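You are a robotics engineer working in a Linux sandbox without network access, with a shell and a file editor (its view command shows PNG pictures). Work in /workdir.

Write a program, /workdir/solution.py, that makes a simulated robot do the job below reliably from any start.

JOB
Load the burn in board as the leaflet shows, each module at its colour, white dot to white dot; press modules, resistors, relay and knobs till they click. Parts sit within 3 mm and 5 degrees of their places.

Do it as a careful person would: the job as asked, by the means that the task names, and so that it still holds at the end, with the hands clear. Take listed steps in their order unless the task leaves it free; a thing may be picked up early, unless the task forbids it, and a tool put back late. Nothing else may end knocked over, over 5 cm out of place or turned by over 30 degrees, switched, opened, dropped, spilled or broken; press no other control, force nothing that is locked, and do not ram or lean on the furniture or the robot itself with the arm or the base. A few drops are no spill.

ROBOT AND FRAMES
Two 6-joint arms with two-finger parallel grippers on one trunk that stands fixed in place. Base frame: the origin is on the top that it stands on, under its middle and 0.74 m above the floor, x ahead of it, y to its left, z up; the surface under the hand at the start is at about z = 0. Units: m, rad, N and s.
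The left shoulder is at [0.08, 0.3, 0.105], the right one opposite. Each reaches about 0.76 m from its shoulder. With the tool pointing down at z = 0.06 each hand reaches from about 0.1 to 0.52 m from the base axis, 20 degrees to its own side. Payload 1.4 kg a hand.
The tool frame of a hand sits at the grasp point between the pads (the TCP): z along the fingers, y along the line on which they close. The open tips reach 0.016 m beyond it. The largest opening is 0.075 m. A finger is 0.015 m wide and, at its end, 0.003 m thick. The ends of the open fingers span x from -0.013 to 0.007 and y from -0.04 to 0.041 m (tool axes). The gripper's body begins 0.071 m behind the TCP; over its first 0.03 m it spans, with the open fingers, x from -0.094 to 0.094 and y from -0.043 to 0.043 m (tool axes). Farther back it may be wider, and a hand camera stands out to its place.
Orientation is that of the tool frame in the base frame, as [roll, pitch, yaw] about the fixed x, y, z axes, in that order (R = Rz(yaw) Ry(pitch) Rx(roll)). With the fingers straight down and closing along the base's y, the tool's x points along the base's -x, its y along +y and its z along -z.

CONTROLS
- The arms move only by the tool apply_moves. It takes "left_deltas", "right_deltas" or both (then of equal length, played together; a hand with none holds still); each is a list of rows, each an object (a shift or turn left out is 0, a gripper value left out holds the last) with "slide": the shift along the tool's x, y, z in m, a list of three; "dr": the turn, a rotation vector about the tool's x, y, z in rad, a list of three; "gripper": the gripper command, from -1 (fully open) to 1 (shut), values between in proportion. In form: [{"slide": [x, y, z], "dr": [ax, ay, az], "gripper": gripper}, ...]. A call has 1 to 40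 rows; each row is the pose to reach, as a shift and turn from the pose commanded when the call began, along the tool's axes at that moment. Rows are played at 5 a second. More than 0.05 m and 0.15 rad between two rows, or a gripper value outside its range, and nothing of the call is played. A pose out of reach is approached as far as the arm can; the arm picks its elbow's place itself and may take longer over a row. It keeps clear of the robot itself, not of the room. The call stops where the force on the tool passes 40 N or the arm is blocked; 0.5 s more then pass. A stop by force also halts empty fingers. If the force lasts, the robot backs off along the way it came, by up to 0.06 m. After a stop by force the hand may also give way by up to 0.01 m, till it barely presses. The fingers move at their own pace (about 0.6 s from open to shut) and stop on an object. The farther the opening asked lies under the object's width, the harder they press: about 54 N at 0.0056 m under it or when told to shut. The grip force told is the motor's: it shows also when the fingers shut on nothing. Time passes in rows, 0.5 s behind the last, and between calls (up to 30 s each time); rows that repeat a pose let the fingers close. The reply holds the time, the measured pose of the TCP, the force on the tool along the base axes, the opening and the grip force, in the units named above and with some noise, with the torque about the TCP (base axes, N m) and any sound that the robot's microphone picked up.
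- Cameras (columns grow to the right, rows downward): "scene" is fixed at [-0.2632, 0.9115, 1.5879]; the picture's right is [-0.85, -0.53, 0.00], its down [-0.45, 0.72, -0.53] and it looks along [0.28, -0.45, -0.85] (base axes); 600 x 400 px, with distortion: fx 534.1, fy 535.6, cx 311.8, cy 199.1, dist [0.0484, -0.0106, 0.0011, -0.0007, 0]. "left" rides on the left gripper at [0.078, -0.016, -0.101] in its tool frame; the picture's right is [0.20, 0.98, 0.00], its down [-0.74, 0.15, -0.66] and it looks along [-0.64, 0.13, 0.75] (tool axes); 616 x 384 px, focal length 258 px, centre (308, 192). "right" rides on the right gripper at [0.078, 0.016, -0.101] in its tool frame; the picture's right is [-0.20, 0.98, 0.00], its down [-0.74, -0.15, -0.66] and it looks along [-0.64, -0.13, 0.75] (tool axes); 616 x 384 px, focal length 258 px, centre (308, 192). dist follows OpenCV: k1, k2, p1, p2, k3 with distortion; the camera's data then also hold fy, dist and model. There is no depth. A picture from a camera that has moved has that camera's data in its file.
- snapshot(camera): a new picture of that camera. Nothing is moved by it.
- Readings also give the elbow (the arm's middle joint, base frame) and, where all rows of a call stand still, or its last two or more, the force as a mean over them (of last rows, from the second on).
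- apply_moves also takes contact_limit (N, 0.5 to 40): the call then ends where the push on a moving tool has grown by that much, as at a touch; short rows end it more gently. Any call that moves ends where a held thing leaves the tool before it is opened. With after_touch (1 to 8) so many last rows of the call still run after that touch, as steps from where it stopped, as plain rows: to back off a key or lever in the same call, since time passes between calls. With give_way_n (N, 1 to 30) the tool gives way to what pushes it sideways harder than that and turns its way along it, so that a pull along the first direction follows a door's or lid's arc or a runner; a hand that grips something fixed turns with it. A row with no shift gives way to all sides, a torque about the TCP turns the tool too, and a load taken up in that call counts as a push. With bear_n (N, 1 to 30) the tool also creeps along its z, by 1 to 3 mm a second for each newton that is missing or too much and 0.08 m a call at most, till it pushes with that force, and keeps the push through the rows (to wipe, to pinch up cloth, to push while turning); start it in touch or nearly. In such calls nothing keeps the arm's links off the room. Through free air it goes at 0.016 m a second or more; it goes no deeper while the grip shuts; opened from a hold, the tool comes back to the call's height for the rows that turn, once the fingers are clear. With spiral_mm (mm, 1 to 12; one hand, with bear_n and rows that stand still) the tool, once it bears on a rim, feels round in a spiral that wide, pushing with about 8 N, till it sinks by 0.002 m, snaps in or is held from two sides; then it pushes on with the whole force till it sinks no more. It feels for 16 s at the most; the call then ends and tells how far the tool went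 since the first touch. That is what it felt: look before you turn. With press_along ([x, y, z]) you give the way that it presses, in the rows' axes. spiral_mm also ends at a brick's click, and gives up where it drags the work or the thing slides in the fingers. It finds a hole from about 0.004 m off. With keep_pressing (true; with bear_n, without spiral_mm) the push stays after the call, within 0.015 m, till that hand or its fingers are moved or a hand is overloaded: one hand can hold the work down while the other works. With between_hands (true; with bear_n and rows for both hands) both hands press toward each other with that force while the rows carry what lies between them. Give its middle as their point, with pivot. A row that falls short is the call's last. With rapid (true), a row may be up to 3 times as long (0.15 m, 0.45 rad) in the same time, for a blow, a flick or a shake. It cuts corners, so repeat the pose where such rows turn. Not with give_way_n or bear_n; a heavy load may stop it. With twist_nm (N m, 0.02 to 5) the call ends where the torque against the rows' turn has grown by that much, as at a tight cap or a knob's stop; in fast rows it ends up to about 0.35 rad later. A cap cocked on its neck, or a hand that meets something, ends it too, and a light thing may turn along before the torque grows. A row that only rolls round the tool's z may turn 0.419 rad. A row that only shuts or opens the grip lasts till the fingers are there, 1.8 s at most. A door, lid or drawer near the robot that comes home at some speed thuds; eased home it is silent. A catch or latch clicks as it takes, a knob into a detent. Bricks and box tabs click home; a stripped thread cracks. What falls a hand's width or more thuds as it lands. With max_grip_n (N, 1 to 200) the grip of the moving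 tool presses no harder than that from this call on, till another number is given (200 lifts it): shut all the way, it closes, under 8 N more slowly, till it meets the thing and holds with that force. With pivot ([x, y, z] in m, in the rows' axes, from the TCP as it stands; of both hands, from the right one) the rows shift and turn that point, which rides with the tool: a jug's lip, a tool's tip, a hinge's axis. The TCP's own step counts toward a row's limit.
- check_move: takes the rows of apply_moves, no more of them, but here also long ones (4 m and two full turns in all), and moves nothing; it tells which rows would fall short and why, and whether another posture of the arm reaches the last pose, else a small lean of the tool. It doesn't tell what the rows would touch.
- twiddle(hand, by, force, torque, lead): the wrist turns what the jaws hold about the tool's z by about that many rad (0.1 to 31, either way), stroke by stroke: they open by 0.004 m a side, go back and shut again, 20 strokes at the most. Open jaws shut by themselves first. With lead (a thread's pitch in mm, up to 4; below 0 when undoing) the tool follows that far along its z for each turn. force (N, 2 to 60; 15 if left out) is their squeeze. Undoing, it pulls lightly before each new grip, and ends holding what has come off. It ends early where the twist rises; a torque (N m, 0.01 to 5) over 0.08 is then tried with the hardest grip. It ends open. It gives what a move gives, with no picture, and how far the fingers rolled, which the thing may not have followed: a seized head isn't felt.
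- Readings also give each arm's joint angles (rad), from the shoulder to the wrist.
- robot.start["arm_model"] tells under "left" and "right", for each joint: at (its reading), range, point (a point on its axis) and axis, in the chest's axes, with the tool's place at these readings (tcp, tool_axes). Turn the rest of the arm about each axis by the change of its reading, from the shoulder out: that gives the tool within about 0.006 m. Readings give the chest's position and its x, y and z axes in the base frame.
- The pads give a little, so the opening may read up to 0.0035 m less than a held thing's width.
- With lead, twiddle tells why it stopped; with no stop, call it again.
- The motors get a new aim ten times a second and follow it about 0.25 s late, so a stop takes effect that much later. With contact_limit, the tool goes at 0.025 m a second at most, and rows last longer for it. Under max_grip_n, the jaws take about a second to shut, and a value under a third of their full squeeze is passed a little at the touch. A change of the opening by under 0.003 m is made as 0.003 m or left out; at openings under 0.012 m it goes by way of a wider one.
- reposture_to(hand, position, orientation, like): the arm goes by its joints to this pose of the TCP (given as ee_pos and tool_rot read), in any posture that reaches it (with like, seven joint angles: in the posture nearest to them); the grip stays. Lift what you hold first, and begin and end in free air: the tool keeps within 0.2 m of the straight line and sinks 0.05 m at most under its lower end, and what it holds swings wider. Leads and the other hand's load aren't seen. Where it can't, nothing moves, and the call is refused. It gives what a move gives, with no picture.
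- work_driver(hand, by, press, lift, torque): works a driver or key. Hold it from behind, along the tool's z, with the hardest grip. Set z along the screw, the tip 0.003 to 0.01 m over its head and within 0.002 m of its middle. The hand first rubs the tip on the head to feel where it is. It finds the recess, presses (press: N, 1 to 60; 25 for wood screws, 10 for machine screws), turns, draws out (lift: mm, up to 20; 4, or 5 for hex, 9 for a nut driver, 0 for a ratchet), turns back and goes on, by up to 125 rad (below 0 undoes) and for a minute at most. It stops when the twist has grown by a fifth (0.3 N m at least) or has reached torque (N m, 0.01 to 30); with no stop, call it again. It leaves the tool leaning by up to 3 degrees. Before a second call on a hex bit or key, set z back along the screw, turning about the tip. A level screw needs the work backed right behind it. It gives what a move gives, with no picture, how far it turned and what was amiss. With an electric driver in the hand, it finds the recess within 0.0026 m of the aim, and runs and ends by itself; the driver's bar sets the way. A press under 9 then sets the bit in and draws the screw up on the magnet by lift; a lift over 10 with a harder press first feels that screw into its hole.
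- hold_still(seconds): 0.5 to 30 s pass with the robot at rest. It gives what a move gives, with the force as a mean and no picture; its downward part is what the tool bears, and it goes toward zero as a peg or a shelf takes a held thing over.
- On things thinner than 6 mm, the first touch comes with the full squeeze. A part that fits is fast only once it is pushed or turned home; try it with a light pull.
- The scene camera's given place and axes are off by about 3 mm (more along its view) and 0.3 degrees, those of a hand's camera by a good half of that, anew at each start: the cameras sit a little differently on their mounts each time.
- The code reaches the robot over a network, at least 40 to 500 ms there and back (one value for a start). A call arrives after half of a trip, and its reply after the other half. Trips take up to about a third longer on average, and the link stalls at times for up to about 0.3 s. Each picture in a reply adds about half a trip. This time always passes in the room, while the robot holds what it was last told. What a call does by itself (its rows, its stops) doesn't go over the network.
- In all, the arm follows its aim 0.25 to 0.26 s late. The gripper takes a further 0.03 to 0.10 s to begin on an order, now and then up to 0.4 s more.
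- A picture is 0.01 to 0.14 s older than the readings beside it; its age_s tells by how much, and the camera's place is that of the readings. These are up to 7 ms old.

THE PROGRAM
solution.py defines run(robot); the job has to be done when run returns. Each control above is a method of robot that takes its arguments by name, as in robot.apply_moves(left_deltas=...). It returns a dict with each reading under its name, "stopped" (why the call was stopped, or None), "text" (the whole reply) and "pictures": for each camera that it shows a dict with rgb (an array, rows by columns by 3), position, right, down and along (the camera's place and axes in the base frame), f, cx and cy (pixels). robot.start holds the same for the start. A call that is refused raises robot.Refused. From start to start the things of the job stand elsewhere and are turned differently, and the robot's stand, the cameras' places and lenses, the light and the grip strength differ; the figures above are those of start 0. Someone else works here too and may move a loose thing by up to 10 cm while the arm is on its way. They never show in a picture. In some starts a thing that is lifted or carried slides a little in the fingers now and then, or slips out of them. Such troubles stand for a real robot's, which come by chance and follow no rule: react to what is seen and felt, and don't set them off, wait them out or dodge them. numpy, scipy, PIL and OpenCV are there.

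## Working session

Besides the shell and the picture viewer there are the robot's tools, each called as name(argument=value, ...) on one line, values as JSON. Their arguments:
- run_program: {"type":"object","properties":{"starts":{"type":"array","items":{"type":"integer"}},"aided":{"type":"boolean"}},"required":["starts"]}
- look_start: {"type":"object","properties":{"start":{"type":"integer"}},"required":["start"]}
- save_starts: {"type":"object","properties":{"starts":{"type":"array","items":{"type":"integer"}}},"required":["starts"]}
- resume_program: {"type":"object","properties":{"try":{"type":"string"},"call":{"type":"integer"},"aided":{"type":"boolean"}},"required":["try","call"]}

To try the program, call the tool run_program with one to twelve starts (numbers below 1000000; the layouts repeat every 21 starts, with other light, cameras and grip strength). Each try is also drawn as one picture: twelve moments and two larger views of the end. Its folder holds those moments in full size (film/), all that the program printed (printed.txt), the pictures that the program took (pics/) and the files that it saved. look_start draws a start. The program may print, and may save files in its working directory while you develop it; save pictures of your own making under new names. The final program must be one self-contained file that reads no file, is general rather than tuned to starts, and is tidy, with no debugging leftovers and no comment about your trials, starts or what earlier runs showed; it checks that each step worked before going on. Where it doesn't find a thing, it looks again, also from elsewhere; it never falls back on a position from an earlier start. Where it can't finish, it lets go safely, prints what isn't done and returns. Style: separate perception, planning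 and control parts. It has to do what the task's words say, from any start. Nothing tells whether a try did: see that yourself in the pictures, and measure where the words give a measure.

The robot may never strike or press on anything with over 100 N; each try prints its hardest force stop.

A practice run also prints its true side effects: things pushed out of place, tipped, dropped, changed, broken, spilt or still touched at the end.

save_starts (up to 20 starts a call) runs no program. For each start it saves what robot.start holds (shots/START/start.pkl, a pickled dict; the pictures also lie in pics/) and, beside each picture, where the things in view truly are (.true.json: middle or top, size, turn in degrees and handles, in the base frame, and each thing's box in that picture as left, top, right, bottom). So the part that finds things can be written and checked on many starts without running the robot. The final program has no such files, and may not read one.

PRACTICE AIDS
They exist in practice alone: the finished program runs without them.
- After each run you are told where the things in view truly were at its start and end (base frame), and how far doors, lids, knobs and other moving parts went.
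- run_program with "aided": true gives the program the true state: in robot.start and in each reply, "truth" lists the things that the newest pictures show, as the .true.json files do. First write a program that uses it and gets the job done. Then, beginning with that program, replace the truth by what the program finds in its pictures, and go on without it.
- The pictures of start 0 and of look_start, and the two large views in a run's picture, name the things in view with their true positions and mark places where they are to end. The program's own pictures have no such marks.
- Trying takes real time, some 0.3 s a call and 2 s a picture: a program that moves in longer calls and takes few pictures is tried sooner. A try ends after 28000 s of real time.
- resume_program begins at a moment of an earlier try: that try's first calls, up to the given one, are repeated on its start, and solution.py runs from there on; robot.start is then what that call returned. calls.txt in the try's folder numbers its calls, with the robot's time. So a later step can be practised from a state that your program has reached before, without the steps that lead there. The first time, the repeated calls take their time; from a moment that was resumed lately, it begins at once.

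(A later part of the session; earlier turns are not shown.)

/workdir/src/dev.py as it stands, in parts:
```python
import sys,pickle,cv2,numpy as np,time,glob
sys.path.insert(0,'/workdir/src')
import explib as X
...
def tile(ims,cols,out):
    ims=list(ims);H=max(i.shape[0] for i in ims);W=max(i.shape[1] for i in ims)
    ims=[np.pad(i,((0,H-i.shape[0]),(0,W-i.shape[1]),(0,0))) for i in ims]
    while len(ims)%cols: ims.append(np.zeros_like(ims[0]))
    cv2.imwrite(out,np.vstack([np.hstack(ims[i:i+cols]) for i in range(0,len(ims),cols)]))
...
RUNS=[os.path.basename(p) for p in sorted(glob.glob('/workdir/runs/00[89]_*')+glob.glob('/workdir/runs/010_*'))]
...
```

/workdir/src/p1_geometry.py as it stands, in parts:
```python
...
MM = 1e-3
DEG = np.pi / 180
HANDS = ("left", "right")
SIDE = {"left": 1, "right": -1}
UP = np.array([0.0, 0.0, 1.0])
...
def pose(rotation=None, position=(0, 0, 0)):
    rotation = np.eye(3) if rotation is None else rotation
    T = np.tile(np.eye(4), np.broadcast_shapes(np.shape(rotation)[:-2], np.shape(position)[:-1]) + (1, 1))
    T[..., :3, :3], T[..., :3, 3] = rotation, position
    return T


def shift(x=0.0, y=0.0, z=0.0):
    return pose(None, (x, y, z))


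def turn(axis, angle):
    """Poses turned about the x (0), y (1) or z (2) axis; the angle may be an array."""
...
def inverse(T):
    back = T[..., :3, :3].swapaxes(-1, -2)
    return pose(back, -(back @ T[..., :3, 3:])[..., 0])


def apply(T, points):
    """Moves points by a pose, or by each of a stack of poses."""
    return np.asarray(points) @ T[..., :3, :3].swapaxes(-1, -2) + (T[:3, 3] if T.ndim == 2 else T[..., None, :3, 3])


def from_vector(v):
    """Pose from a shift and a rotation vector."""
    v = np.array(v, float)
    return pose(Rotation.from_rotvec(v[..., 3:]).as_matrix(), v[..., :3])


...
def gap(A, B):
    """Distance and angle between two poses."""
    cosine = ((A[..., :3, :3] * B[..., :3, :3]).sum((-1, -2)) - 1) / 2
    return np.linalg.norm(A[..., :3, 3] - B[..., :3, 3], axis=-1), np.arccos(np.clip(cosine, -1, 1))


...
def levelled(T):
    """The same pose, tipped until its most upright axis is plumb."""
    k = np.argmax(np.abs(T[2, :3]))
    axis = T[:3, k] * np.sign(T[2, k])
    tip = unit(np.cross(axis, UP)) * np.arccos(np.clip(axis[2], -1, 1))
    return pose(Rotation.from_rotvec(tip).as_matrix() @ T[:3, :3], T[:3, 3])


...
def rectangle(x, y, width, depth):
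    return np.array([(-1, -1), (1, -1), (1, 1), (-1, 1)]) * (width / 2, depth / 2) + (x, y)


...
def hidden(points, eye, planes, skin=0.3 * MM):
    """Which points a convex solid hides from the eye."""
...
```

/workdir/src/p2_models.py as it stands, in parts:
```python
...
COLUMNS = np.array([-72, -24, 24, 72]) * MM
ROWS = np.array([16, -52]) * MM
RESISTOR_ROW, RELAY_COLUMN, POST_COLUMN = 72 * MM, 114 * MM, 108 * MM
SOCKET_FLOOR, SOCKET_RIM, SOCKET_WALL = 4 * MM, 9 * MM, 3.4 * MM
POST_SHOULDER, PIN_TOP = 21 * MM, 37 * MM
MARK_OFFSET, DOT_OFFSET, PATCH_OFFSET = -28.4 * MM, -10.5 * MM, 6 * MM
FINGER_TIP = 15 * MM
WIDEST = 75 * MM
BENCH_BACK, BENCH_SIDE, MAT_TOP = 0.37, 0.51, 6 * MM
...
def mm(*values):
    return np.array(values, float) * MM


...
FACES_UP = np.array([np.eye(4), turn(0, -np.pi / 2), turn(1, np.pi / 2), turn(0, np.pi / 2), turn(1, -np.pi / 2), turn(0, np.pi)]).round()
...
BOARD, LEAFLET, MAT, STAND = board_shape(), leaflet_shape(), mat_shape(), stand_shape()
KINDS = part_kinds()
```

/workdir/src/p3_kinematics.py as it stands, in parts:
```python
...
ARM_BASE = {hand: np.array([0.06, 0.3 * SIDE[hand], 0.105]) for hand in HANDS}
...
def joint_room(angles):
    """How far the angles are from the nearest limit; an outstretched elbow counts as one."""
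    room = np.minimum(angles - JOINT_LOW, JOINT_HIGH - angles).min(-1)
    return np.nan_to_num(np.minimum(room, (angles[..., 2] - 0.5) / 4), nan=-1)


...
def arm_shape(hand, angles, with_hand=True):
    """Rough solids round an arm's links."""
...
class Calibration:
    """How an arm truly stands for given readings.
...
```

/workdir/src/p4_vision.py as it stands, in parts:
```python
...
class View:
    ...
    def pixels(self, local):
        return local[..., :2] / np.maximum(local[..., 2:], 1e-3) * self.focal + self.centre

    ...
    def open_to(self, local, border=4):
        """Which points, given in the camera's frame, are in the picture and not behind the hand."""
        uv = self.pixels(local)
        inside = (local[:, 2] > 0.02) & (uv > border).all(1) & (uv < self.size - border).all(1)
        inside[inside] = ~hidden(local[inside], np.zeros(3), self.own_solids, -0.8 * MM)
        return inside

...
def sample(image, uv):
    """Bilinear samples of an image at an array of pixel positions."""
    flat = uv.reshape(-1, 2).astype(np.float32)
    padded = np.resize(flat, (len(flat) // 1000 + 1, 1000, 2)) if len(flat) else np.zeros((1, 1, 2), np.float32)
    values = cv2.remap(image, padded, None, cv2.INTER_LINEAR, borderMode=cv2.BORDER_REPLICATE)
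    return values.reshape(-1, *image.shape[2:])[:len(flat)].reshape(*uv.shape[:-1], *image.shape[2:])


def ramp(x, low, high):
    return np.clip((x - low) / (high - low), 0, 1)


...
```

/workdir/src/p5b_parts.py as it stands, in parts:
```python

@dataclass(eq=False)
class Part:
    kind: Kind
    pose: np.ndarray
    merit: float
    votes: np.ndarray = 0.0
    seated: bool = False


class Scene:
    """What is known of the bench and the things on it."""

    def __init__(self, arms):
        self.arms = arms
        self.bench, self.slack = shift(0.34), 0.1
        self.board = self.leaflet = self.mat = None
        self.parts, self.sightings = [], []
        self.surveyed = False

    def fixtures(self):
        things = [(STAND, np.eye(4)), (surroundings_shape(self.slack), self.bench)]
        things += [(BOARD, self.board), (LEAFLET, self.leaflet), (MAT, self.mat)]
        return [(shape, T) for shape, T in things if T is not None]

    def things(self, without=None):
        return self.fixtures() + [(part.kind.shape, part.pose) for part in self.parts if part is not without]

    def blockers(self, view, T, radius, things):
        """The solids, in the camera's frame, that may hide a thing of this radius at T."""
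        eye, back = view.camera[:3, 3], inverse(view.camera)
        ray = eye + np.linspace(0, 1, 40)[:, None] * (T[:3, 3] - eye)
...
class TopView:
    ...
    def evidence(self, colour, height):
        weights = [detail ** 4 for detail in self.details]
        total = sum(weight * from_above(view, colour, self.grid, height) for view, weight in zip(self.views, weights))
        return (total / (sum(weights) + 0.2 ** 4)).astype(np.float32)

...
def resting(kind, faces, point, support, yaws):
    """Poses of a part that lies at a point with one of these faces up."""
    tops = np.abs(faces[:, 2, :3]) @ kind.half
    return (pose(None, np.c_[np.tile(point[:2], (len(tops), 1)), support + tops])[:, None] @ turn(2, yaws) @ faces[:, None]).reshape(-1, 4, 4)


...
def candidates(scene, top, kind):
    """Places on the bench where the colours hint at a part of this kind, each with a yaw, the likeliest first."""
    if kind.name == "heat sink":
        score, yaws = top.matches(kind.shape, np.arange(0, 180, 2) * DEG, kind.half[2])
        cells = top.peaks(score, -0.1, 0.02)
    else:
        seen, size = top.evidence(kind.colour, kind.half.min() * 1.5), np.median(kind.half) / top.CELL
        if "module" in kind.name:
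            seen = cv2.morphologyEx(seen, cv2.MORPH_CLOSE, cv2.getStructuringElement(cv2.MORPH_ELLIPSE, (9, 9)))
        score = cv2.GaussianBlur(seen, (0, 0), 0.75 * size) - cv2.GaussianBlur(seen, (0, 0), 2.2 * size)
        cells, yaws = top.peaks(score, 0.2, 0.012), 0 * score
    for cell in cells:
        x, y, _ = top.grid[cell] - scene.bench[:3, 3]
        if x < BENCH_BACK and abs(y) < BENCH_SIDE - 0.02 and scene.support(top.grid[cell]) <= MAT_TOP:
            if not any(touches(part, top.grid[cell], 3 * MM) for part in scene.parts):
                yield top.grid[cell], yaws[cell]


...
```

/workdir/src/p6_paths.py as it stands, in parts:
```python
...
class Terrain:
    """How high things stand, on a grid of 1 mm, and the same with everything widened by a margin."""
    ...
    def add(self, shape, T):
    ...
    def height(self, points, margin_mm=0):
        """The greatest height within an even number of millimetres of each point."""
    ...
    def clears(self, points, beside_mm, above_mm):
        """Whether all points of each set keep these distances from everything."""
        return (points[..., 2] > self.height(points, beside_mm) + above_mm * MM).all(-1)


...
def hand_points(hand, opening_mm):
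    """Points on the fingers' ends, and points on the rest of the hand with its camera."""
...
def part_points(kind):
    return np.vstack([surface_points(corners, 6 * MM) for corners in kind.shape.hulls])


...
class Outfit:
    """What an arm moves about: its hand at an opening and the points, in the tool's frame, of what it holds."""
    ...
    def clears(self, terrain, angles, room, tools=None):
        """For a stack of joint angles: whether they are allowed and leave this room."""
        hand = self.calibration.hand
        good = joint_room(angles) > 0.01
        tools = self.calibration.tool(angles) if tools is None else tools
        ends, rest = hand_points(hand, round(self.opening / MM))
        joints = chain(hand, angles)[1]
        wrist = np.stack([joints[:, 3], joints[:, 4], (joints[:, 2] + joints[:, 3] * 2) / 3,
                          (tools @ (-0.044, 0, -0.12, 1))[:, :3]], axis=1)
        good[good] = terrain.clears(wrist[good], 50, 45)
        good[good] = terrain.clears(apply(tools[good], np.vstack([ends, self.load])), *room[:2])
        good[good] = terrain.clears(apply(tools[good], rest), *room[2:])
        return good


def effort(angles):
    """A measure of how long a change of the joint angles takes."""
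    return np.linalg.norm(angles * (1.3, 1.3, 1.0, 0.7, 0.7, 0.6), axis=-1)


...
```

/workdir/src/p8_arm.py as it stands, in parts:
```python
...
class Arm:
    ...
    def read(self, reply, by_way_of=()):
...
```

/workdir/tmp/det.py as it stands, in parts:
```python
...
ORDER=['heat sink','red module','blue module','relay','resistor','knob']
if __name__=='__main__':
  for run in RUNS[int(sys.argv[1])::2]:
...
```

```bash
cd /workdir; cat > src/p7_grips.py <<'E'


# ======================================================================================
# Planning: grips, and setting parts down to take them anew
# ======================================================================================

HOVER = 32 * MM
DEPTHS = np.arange(-10, 9.1, 1.5) * MM
# Room round a hand that takes or leaves a part, as for routes, each with the gap beside the part and a price.
GRADES = (((8, 1.5, 14, 3.5), 7 * MM, 0.0), ((4, 1.5, 10, 3), 5.5 * MM, 0.3), ((2, 1, 6, 2), 4 * MM, 1.0))
RELEASE_GAP = 3 * MM


class Grips:
    """The ways to hold a kind of part: tool poses in its frame, one row a direction and one column a depth."""

    def __init__(self, kind):
        sink = kind.name == "heat sink"
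        axes = (1,) if sink or kind.name == "knob" else (0, 1) if "module" in kind.name else (0, 1, 2)
        tilts = np.arange(-30, 31, 5) if sink else np.arange(0, 360, 5)
        offsets = mm(0, -30, 30, -60, 60) if sink else mm(0)
        frames, widths = [], []
        for axis, sign, tilt, offset in itertools.product(axes, (1, -1), tilts, offsets):
            closing, ahead = sign * np.eye(3)[axis], -np.eye(3)[0 if axis == 2 else 2]
            frames.append(pose(np.c_[np.cross(closing, ahead), closing, ahead], (offset, 0, 0)) @ turn(1, tilt * DEG))
            widths.append(2 * kind.half[axis])
        self.kind, self.widths = kind, np.array(widths)
        self.poses = np.array(frames)[:, None] @ pose(None, np.outer(DEPTHS - FINGER_TIP, UP))
        pad = apply(self.poses, mm(*itertools.product(np.arange(-5, 6, 2), [0], np.arange(-13.5, 14, 1))))
        top = np.array([1, 1, 3.5 * MM if "module" in kind.name else 1])
        cover = ((np.abs(pad) < kind.half) & (pad < top)).all(-1).sum(-1) * 2.0
        self.costs = np.where(cover >= 48, 30 / np.maximum(cover, 1), np.inf)
        self.costs += np.abs(np.array(frames)[:, :1, 3]) / (40 * MM)

    def off_the_floor(self, T, floor=0.0):
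        """Which grips keep the hand above the part's lowest corner, and that much higher, when it lies at T."""
        up = T[2, :3]
        ends, rest = (points[ConvexHull(points).vertices] for points in hand_points("left", 40))
        rise, base = up @ self.poses[..., :3, :3], self.poses[..., :3, 3] @ up + np.abs(up) @ self.kind.half
        mirrored = rest * (1, -1, 1)
        return ((base + (rise @ ends.T).min(-1) > floor + 1.7 * MM)
                & (base + (rise @ np.vstack([rest, mirrored]).T).min(-1) > 3.6 * MM))


grips_of = lru_cache(maxsize=None)(Grips)


@dataclass
class Transfer:
    """One arm takes a part that lies at source with a grip and brings it to target."""
    hand: str
    grip: np.ndarray
    width: float
    opening: float
    source: np.ndarray
    target: np.ndarray
    final: bool
    cost: float


def free_spots(terrain, count=14, least=30 * MM):
    """Level places on the bench with room round them, spread over where the arms reach well."""
    coarse = terrain.heights[::5, ::5]
    level = (cv2.morphologyEx(coarse, cv2.MORPH_GRADIENT, np.ones((3, 3))) < 0.5 * MM) & (coarse < MAT_TOP + MM)
    room = cv2.distanceTransform(level.astype(np.uint8), cv2.DIST_L2, 5) * 5 * MM
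    points = np.concatenate([np.moveaxis(np.indices(coarse.shape), 0, -1) * 5 * MM + terrain.CORNER, coarse[..., None]], -1)
    reach = np.array([np.linalg.norm(points[..., :2] - ARM_BASE[hand][:2], axis=-1) for hand in HANDS])
    good = (room > least) & (points[..., 0] > 0.11) & (np.abs(points[..., 1]) < 0.42) & (np.abs(reach - 0.32) < 0.13).any(0)
    points, worth = points[good], (np.minimum(room, 0.08) + 0.04 * (reach.max(0) < 0.45))[good]
    spots = []
    while len(spots) < count and len(worth) and worth.max() > 0:
        spots.append(points[worth.argmax()])
        worth = worth * ramp(np.linalg.norm(points - spots[-1], axis=1), 0.04, 0.12)
    return spots


class TransferPlanner:
    """Finds the cheapest chain of up to three transfers that brings a part to one of its goal poses.

    The places are the part's pose, the goals and poses at free spots. A table holds the price of each
    grip of each arm at each place; the room round the hand is checked only for chains that look best.
    """

    def __init__(self, arms, terrains, kind, source, goals):
        self.arms, self.terrains, self.kind, self.grips = [arms[hand] for hand in HANDS], terrains, kind, grips_of(kind)
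        self.sources = source @ (kind.same_use if kind.name == "knob" else np.eye(4)[None])
        self.places = np.concatenate([self.sources, goals])
        self.at_source, self.at_goal = np.arange(len(self.sources)), len(self.sources) + np.arange(len(goals))
        self.prices = np.concatenate([self.first_prices(self.sources, 0.0, 0.2), self.first_prices(goals, kind.entry * (kind.name != "knob" and kind.name != "heat sink"), 1.5)])
        self.gaps = {}

    def first_prices(self, places, floor, tilt_price):
        """Prices by posture alone, for each place, arm, direction and depth."""
        grips, prices, cleared = self.grips, [], {}
        for T in places:
            key = tuple(T[2, :3].round(3))
            if key not in cleared:
                cleared[key] = grips.off_the_floor(T, floor) & np.isfinite(grips.costs)
            prices.append(np.where(cleared[key], 0, np.inf))
        prices = np.array(prices, np.float32)[:, None].repeat(2, axis=1)
        place, direction = np.nonzero(np.isfinite(prices[:, 0]).any(-1))
        tools = places[place] @ grips.poses[direction, len(DEPTHS) // 2]
        for k, arm in enumerate(self.arms):
            angles = arm.calibration.angles(tools)
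            room = np.minimum(joint_room(angles), joint_room(arm.calibration.angles(shift(z=HOVER) @ tools)) + 0.02)
            price = 0.4 * ramp(room, 0.2, 0.03) + tilt_price * np.square(np.arccos(np.clip(-tools[:, 2, 2], -1, 1)) / 0.8)
            price += 0.02 * np.nan_to_num(np.abs(angles[:, 5])) + 0.15 * ramp(np.nan_to_num(effort(angles - arm.angles)), 0.2, 0.5)
            prices[place, k, direction] += np.where(room > 0.035, price, np.inf)[:, None]
        return prices

    def add_spots(self):
        yaws = np.arange(0, 360, 30) * DEG
        source = levelled(self.sources[0])
        faces = [face for face in FACES_UP if self.kind.half @ np.abs(face[2, :3]) < 2.5 * self.kind.half.min()]
        if source[2, 2] > 0.9:
            faces = faces[:1]
        elif source[2, 2] > -0.9:
            faces = [face for face in faces if face[2, 2] > 0.9 or face[2, :3] @ source[2, :3] > 0.9]
        places = [resting(self.kind, np.array(faces), spot, spot[2], yaws) for spot in free_spots(self.terrains[None])]
        if places:
            places = np.concatenate(places)
            outline = apply(places, part_points(self.kind) * (1, 1, 1))
            support = outline[..., 2].min(1)
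            ground = self.terrains[None]
            flat = (ground.height(outline, 12).max(1) < support + MM) & (ground.height(outline).min(1) > support - MM)
            self.places = np.concatenate([self.places, places[flat]])
            self.prices = np.concatenate([self.prices, self.first_prices(places[flat], 0.0, 0.2)])

    def check(self, place, k, direction):
        """Adds the price of tight room to all depths of a grip; gives whether that was done before."""
        if (place, k, direction) in self.gaps:
            return True
        arm, width = self.arms[k], self.grips.widths[direction]
        tools = self.places[place] @ self.grips.poses[direction]
        angles = arm.calibration.angles(tools)
        extra, gaps = np.full(len(DEPTHS), np.inf), np.zeros(len(DEPTHS))
        for room, beside, price in GRADES:
            open_ones = np.isfinite(self.prices[place, k, direction]) & np.isinf(extra)
            if place in self.at_goal:
                beside, room = RELEASE_GAP, (min(room[0], 4), *room[1:])
            if open_ones.any():
                outfit = Outfit(arm.calibration, min(width + 2 * beside, WIDEST))
                open_ones[open_ones] = outfit.clears(self.terrains[arm.hand], angles[open_ones], room, tools[open_ones])
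                extra[open_ones], gaps[open_ones] = price, beside
        self.prices[place, k, direction] += extra
        self.gaps[place, k, direction] = gaps
        return False

    def cheapest(self):
        """The price of the best chain by the present table, and its transfers as (from, to, arm, direction, depth)."""
        prices = self.prices.reshape(len(self.places), -1)
        holding = 1 + np.tile(self.grips.costs.ravel(), 2).astype(np.float32)
        used = np.flatnonzero(np.isfinite(holding) & np.isfinite(prices).any(0))
        prices, holding = prices[:, used], holding[used]
        reached = np.full(len(self.places), np.inf, np.float32)
        reached[self.at_source] = 0
        best, steps = (np.inf, []), []
        for _ in range(3):
            live = np.flatnonzero(np.isfinite(reached))
            if not len(live) or not len(used) or reached.min() + 1 > best[0]:
                break
            taking = reached[live, None] + prices[live]
            leaving = taking.min(0) + holding + prices
            steps.append((live[taking.argmin(0)], leaving.argmin(1)))
            reached = leaving.min(1)
            end = self.at_goal[reached[self.at_goal].argmin()]
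            if reached[end] < best[0]:
                best = (reached[end], [])
                for origins, choices in steps[::-1]:
                    grip = choices[end]
                    best[1].insert(0, (origins[grip], end, *np.unravel_index(used[grip], self.prices.shape[1:])))
                    end = origins[grip]
            reached[:self.at_goal[-1] + 1] = np.inf
        return best

    def solve(self):
        for _ in range(400):
            cost, chain_of = self.cheapest()
            visits = [(place, k, direction) for a, b, k, direction, _ in chain_of for place in (a, b)]
            if all([self.check(*visit) for visit in visits]):
                return cost, chain_of
            for place, k, _ in visits:
                for direction in np.flatnonzero(np.isfinite(self.prices[place, k]).any(-1)):
                    self.check(place, k, direction)
        return np.inf, []

    def first_transfer(self):
        """The transfer to begin with, or None."""
        cost, chain_of = self.solve()
        if cost > 2.7:
            self.add_spots()
            cost, chain_of = self.solve()
        if not chain_of:
            return None
        start, end, k, direction, depth = chain_of[0]
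        width = self.grips.widths[direction]
        own = inverse(self.sources[0]) @ self.places[start]
        self.chain = chain_of
        return Transfer(HANDS[k], own @ self.grips.poses[direction, depth], width,
                        min(width + 2 * self.gaps[start, k, direction][depth], WIDEST), self.sources[0],
                        self.places[end] @ inverse(own), len(chain_of) == 1, cost)
E
python - <<'E'
s=open('/workdir/src/p5b_parts.py').read()
s=s.replace('''class Scene:''','''@dataclass(eq=False)
class Seat:
    """Where a part belongs, in the board's frame."""
    name: str
    kind: Kind
    pose: np.ndarray
    part: Part = None


def board_seats(views, board):
    """The seats in the leaflet's order; the modules' colours are read from the patches before their sockets."""
    sockets = list(itertools.product(ROWS, COLUMNS))
    redness = np.zeros(len(sockets))
    for view, fit in views:
        for k, (y, x) in enumerate(sockets):
            points = np.c_[rectangle(x + PATCH_OFFSET, y + MARK_OFFSET, 9 * MM, 3 * MM), np.zeros(4)]
            local = apply(fit.pose, points)
            shown = view.open_to(local) & ~hidden(points, inverse(fit.pose)[:3, 3], BOARD.planes)
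            redness[k] += shown @ sample(view.evidence("red") - view.evidence("blue"), view.pixels(local))
    colours = ["red" if value > np.median(redness) else "blue" for value in redness]
    places = [("resistor", x, RESISTOR_ROW, SOCKET_FLOOR) for x in COLUMNS]
    places += [("relay", RELAY_COLUMN, RESISTOR_ROW, SOCKET_FLOOR)]
    places += [(f"{colour} module", x, y, SOCKET_FLOOR) for colour, (y, x) in zip(colours, sockets)]
    places += [("heat sink", 0, y, POST_SHOULDER) for y in ROWS]
    places += [("knob", x, y, POST_SHOULDER + 5 * MM) for y in ROWS for x in (-POST_COLUMN, POST_COLUMN)]
    return [Seat(f"{name} {1 + [other[0] for other in places[:k]].count(name)}", KINDS[name], shift(x, y, z + KINDS[name].half[2]))
            for k, (name, x, y, z) in enumerate(places)]


class Scene:''').replace("def board_seats(views, board)","def board_seats(views)")
open('/workdir/src/p5b_parts.py','w').write(s)
s=open('/workdir/src/p6_paths.py').read()
s=s.replace('''(joints[:, 2] + joints[:, 3] * 2) / 3,
                          (tools''','''(joints[:, 2] + joints[:, 3] * 2) / 3,
                          (joints[:, 2] * 2 + joints[:, 3]) / 3, (tools''')
s=s.replace('''        good[good] = terrain.clears(wrist[good], 50, 45)''','''        good[good] = terrain.clears(wrist[good], 44, 40)''')
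open('/workdir/src/p6_paths.py','w').write(s)
E
cat > tmp/pl.py <<'E'
import sys;sys.path.insert(0,'/workdir/src')
from dev import *
PARK={h: np.array([0.35 * SIDE[h], -0.65, 2.15, 1.35, 0, 0]) for h in HANDS}
def load(run):
    D=pickle.load(open(f'/workdir/tmp/sc_{run}.pkl','rb'));arms={h:types.SimpleNamespace(hand=h,calibration=Calibration(h),angles=PARK[h]) for h in HANDS}
    for h in HANDS: arms[h].calibration.terms=D['terms'][h]
    sc=Scene(arms);sc.board,sc.leaflet,sc.mat=D['board'],D['leaflet'],D['mat'];sc.bench=shift(*sc.board[:2,3]);sc.slack=0
    for n,T,m in D['parts']:
        if m<1: continue
        k=KINDS[n]
        if n=='knob': T=pose(None,T[:3,3])
        if n=='relay':
            T=[T@S for S in k.same_look if abs((T@S)[2,0])>.8][0]
        L=levelled(T)
        if gap(L,T)[1]<.12: T=L;T[2,3]=sc.support(T[:3,3])+np.abs(T[2,:3])@k.half
        sc.parts.append(Part(k,T,m))
    return sc
def terrains(sc,part):
    g=Terrain()
    for s,T in sc.things(part): g.add(s,T)
    return {None:g,**{h:Terrain(g).add(arm_shape(o,PARK[o]),np.eye(4)) for h,o in (HANDS,HANDS[::-1])}}
def desc(pl):
    o=''
    for a,b,k,d,dep in pl.chain:
        G=pl.grips.poses[d,dep];t=[np.degrees(np.arctan2((pl.places[p]@G)[2,0],-(pl.places[p]@G)[2,2])) for p in (a,b)]
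        o+='LR'[k]+('%d>%d'%(round(t[0]),round(t[1])) if abs(t[0])+abs(t[1])>3 else '')
    return o
if __name__=='__main__':
  for run in RUNS[int(sys.argv[1])::int(sys.argv[2])]:
    sc=load(run);seats=board_seats([]);out='';ts=[]
    cols='blue red blue red red blue blue red'.split()
    for s,c in zip(seats[5:13],cols): s.kind=KINDS[c+' module']
    for s in seats:
        parts=sorted([p for p in sc.parts if p.kind is s.kind and not p.seated],key=lambda p:-p.pose[1,3])
        rest=sorted([q for q in seats if q.kind is s.kind and q.part is None],key=lambda q:q.pose[0,3])
        if not parts: continue
        p=parts[min(rest.index(s),len(parts)-1)];t=time.time()
        pl=TransferPlanner(sc.arms,terrains(sc,p),s.kind,p.pose,sc.board@s.pose@s.kind.same_use);tr=pl.first_transfer();ts.append(time.time()-t)
        out+=' '+(desc(pl)+':%.1f'%tr.cost if tr else 'FAIL(%s %.2f %.2f)'%(s.kind.name,*p.pose[:2,3]));s.part=p;p.seated=True;p.pose=sc.board@s.pose
    print(run[4:],out,'t %.1f max %.1f'%(sum(ts),max(ts)),flush=True)
E
export OMP_NUM_THREADS=1; timeout 500 python tmp/pl.py 0 7
```

```text
start0  L5>5R40>-50L:5.3 LL40>-50L-10>-10:5.7 L-40>-40R40>-50L-10>-10:6.8 L5>5L40>-50R-10>-10:7.2 L-25>-25R-50>40:4.8 L:1.8 L:1.8 L:2.0 LR:3.6 L:1.8 L:1.8 L:1.8 L:1.9 R-15>-15:1.9 R-10>-10:1.7 L:1.7 R:1.5 L-20>-20:2.0 R:1.5 t 12.8 max 2.7
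start29  L-5>-5L40>-50L-10>-10:5.4 L-20>-20R40>-50R-10>-10:5.6 L-35>-35R40>-50R-10>-10:5.9 L-5>-5L40>-50R-5>-5:5.2 RR-50>40:4.4 L:1.9 L-15>-25R:3.9 L-15>-15R:3.5 LR:3.4 L:1.8 L-8>0:1.8 L:2.0 LR:3.4 R-5>-5:1.5 R:1.5 R-20>-20:2.0 R35>35:2.8 R5>5:1.6 R:1.5 t 13.1 max 2.7
start35  L-10>-10L40>-50L-10>-10:5.5 L-25>-25R40>-50R-10>-10:5.6 L-20>-20L40>-50R-10>-10:5.5 L5>5L40>-50R-5>-5:5.2 R-20>-20R-50>40:4.5 L:1.9 L:2.2 L-10>-10R:3.5 LR:3.4 FAIL(red module 0.67 0.25) L:1.9 L:2.1 LR:3.4 R-5>-5:1.5 R:1.5 L5>5:1.7 R:1.5 R5>5:1.6 R10>10:1.9 t 8.8 max 2.1
```

```bash
cd /workdir; python - <<'E'
s=open('/workdir/src/p7_grips.py').read()
a=s.index('    def add_spots');b=s.index('    def check')
s=s[:a]+'''    def add_spots(self):
        """Adds poses at the free spots; a part that is stood up may also be left leaning, to tip the rest itself."""
        source, yaws, ground = levelled(self.sources[0]), np.arange(0, 360, 30) * DEG, self.terrains[None]
        up = source[2, :3]
        faces = [face for face in FACES_UP if face[2, 2] > 0.9 or face[2, :3] @ up > 0.9 or up[2] < -0.9]
        leaning = abs(up[2]) < 0.1
        if leaning:
            faces.append(from_vector(np.r_[0, 0, 0, np.cross(up, UP) * LEAN]))
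        spots = [resting(self.kind, np.array(faces), spot, spot[2], yaws) for spot in free_spots(ground)]
        places = np.reshape(spots, (len(spots), len(faces), len(yaws), 4, 4)).swapaxes(0, 1).reshape(len(faces), -1, 4, 4)
        outline = apply(places, part_points(self.kind))
        support = outline[..., 2].min(-1)
        flat = (ground.height(outline, 12).max(-1) < support + MM) & (ground.height(outline).min(-1) > support - MM)
        places = places[:, flat.all(0)]
        count, first = places.shape[1], len(self.places)
        self.places = np.concatenate([self.places, *places])
        self.prices = np.concatenate([self.prices, self.first_prices(self.places[first:], 0.0, 0.2)])
        if leaning:
            self.leaning, self.tipped = np.arange(len(self.places) - count, len(self.places)), first + np.arange(count)

'''+s[b:]
s=s.replace('''        self.gaps = {}
''','''        self.leaning = self.tipped = np.zeros(0, int)
        self.gaps = {}
''')
s=s.replace('''            steps.append((live[taking.argmin(0)], leaving.argmin(1)))
            reached = leaving.min(1)
''','''            reached, left_at = leaving.min(1), np.arange(len(leaving))
            better = reached[self.leaning] < reached[self.tipped] + 0.3
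            left_at[self.tipped[better]] = self.leaning[better]
            reached = reached[left_at]
            reached[self.leaning] = np.inf
            steps.append((live[taking.argmin(0)], leaving.argmin(1), left_at))
''').replace('''                for origins, choices in steps[::-1]:
                    grip = choices[end]
''','''                for origins, choices, left_at in steps[::-1]:
                    end = left_at[end]
                    grip = choices[end]
''')
s=s.replace("RELEASE_GAP = 3 * MM\n","RELEASE_GAP = 3 * MM\nLEAN = 10 * DEG\n")
open('/workdir/src/p7_grips.py','w').write(s)
E
export OMP_NUM_THREADS=1; (python tmp/pl.py 0 2 > tmp/d0.txt 2>&1 &  python tmp/pl.py 1 2 > tmp/d1.txt 2>&1; wait); cat tmp/d0.txt tmp/d1.txt | sed -E 's/:[0-9.]+//g'
```

```text
start0  L-40>40L LL30>-50L-10>-10 L-40>-40L30>-50L-10>-10 L5>5R30>-50R-10>-10 L-25>-25R-50>40 L L L LR L L L L R-15>-15 R-10>-10 L R L-20>-20 R t 12.6 max 2.5
start22  L-10>-10L30>-50L-10>-10 L-25>-25L30>-50R-10>-10 R-10>-10R30>-50R-10>-10 L5>5R-40>40R R10>10R-50>40 L L5>5R L-5>-5R L-5>-5R L L L-25>-25R L-5>-5R R-5>-5 R R15>15 R30>30 R R t 15.3 max 3.0
start24  L-40>40L L30>-50L-5>-5 L5>5L30>-50L-10>-10 L-5>-5L-40>40L-10>-10 R-40>40R-10>-10 L L L L L L L L L-10>-10 R-20>-20 L R R-30>-30 R t 13.3 max 3.2
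start27  L-40>40L-10>-10 L-25>-25R-40>40R-10>-10 L-40>40R-15>-15 R-5>-5R30>-50R-5>-5 R-40>40R-5>-5 L LR R LR L L R LR R-5>-5 R-20>-20 R10>10 R R10>10 R t 16.0 max 5.3
start30  L5>5L30>-50L-10>-10 R-40>40R-15>-15 L-10>-10L30>-50R-10>-10 R30>-50R5>5 R-50>40 L FAIL(red module 0.56 0.33) LR L-5>-5R L L L-20>-20R LR R-10>-10 R-5>-5 L-5>-5 R-30>-30 R10>10 R-15>-15 t 8.9 max 1.8
start28  L30>-50L-5>-5 LL30>-50R5>5 L-40>40R5>5 L-40>-40L35>-45R R-50>40 L L R R L L L R R R R R R R t 31.1 max 11.6
start33  LL30>-50L-10>-10 L30>-50R-10>-10 R-40>40R5>5 R-10>-10R30>-50R-5>-5 RR-50>40 L L-26>-30R L0>5R LR L R R LR R R R5>5 R R R t 10.7 max 3.1
start35  L30>-50L-10>-10 L-40>40R-10>-10 L-40>40R-10>-10 L5>5L30>-50R-5>-5 R-40>40R-5>-5 L L L-10>-10R LR FAIL(red module 0.67 0.25) L L LR R-5>-5 R L5>5 R R5>5 R10>10 t 8.8 max 1.6
start38  L-10>-10L30>-50L-10>-10 L-40>-40L30>-50R-10>-10 L35>-45R-10>-10 L-40>40R-5>-5 R-20>-20R-50>40 L L LR LR L L L-20>-20R LR R-5>-5 R L-5>-5 R R10>10 R t 9.9 max 1.8
start40  L-20>-20L30>-50L-10>-10 LL30>-50R-10>-10 L5>5L30>-50R-10>-10 R-40>40R-5>-5 RR-50>40 L LR L5>5R LR L L R LR R-5>-5 R L5>5 R R5>5 R t 15.9 max 3.7
start5  L5>5L30>-50L-5>-5 L-40>40L-10>-10 L-20>-20L30>-50R-10>-10 L-20>-20 L-40>40R-10>-10 L L L LR L L L L R-10>-10 R-5>-5 R-25>-25 R R10>10 R t 16.6 max 4.3
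start23  L30>-50L-10>-10 L5>5L30>-50L-10>-10 L-5>-5L30>-50R-10>-10 L-5>-5L30>-50R-5>-5 R30>-50R L L L0>5R LR L L L-20>-20R R-5>-5 R R10>10 R R10>10 R t 9.9 max 1.4
start25  L30>-50R-10>-10 L-30>-30L30>-50R-10>-10 L30>-50R-5>-5 L-40>40R R-50>40 L LR LR LR L L L-20>-20R R2>10R R R R5>5 R-25>-25 R20>20 R t 10.6 max 1.7
start29  L5>5L30>-50L-10>-10 L-20>-20L30>-50R-10>-10 L-40>-40L30>-50R-10>-10 L30>-50R-5>-5 RR-50>40 L L-15>-25R L-15>-15R LR L L-8>0 L LR R-5>-5 R R-20>-20 R35>35 R5>5 R t 11.6 max 2.1
start31  L5>5L30>-50L-5>-5 L-40>40L-5>-5 L-25>-25L30>-50L-10>-10 L30>-50R-15>-15 R-50>40 L L L L L-35>-35L L L L L-5>-5 R-10>-10 L15>15 R5>5 R-25>-25 R20>20 t 9.3 max 1.9
start32  L5>5L-40>40L-10>-10 L10>10L-40>40L-10>-10 L5>5L30>-50R-10>-10 R-20>-20L30>-50R-10>-10 R-10>-10R-50>40 L L L5>5R LR L L L L-5>-5R R-10>-10 R-5>-5 R-25>-25 R-5>-5 R10>10 R t 12.6 max 2.7
start34  L-25>-25L-40>40L-10>-10 FAIL(resistor 0.64 0.22) L5>5L30>-50R-5>-5 L30>-50R R-20>-20R-50>40 L LR R LR L L R5>5R L-7>0 R-5>-5 R5>5 L10>10 R R5>5 R t 11.2 max 3.6
start37  LR-40>40R-10>-10 R-20>-20R-40>40R L-5>-5L30>-50R L-40>40R R-35>45R L L-5>-5R L-45>-45R LR L L L-20>-20R LR R-5>-5 R R R R R t 23.3 max 5.3
start39  L5>5L30>-50L-10>-10 L-40>40L-10>-10 L5>5R30>-50R-10>-10 L-25>-25R-40>40R-5>-5 R-50>40 L L-45>-45L L-10>-10R LR L L R LR R-10>-10 R L10>10 R5>5 R10>10 R t 17.0 max 5.7
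```

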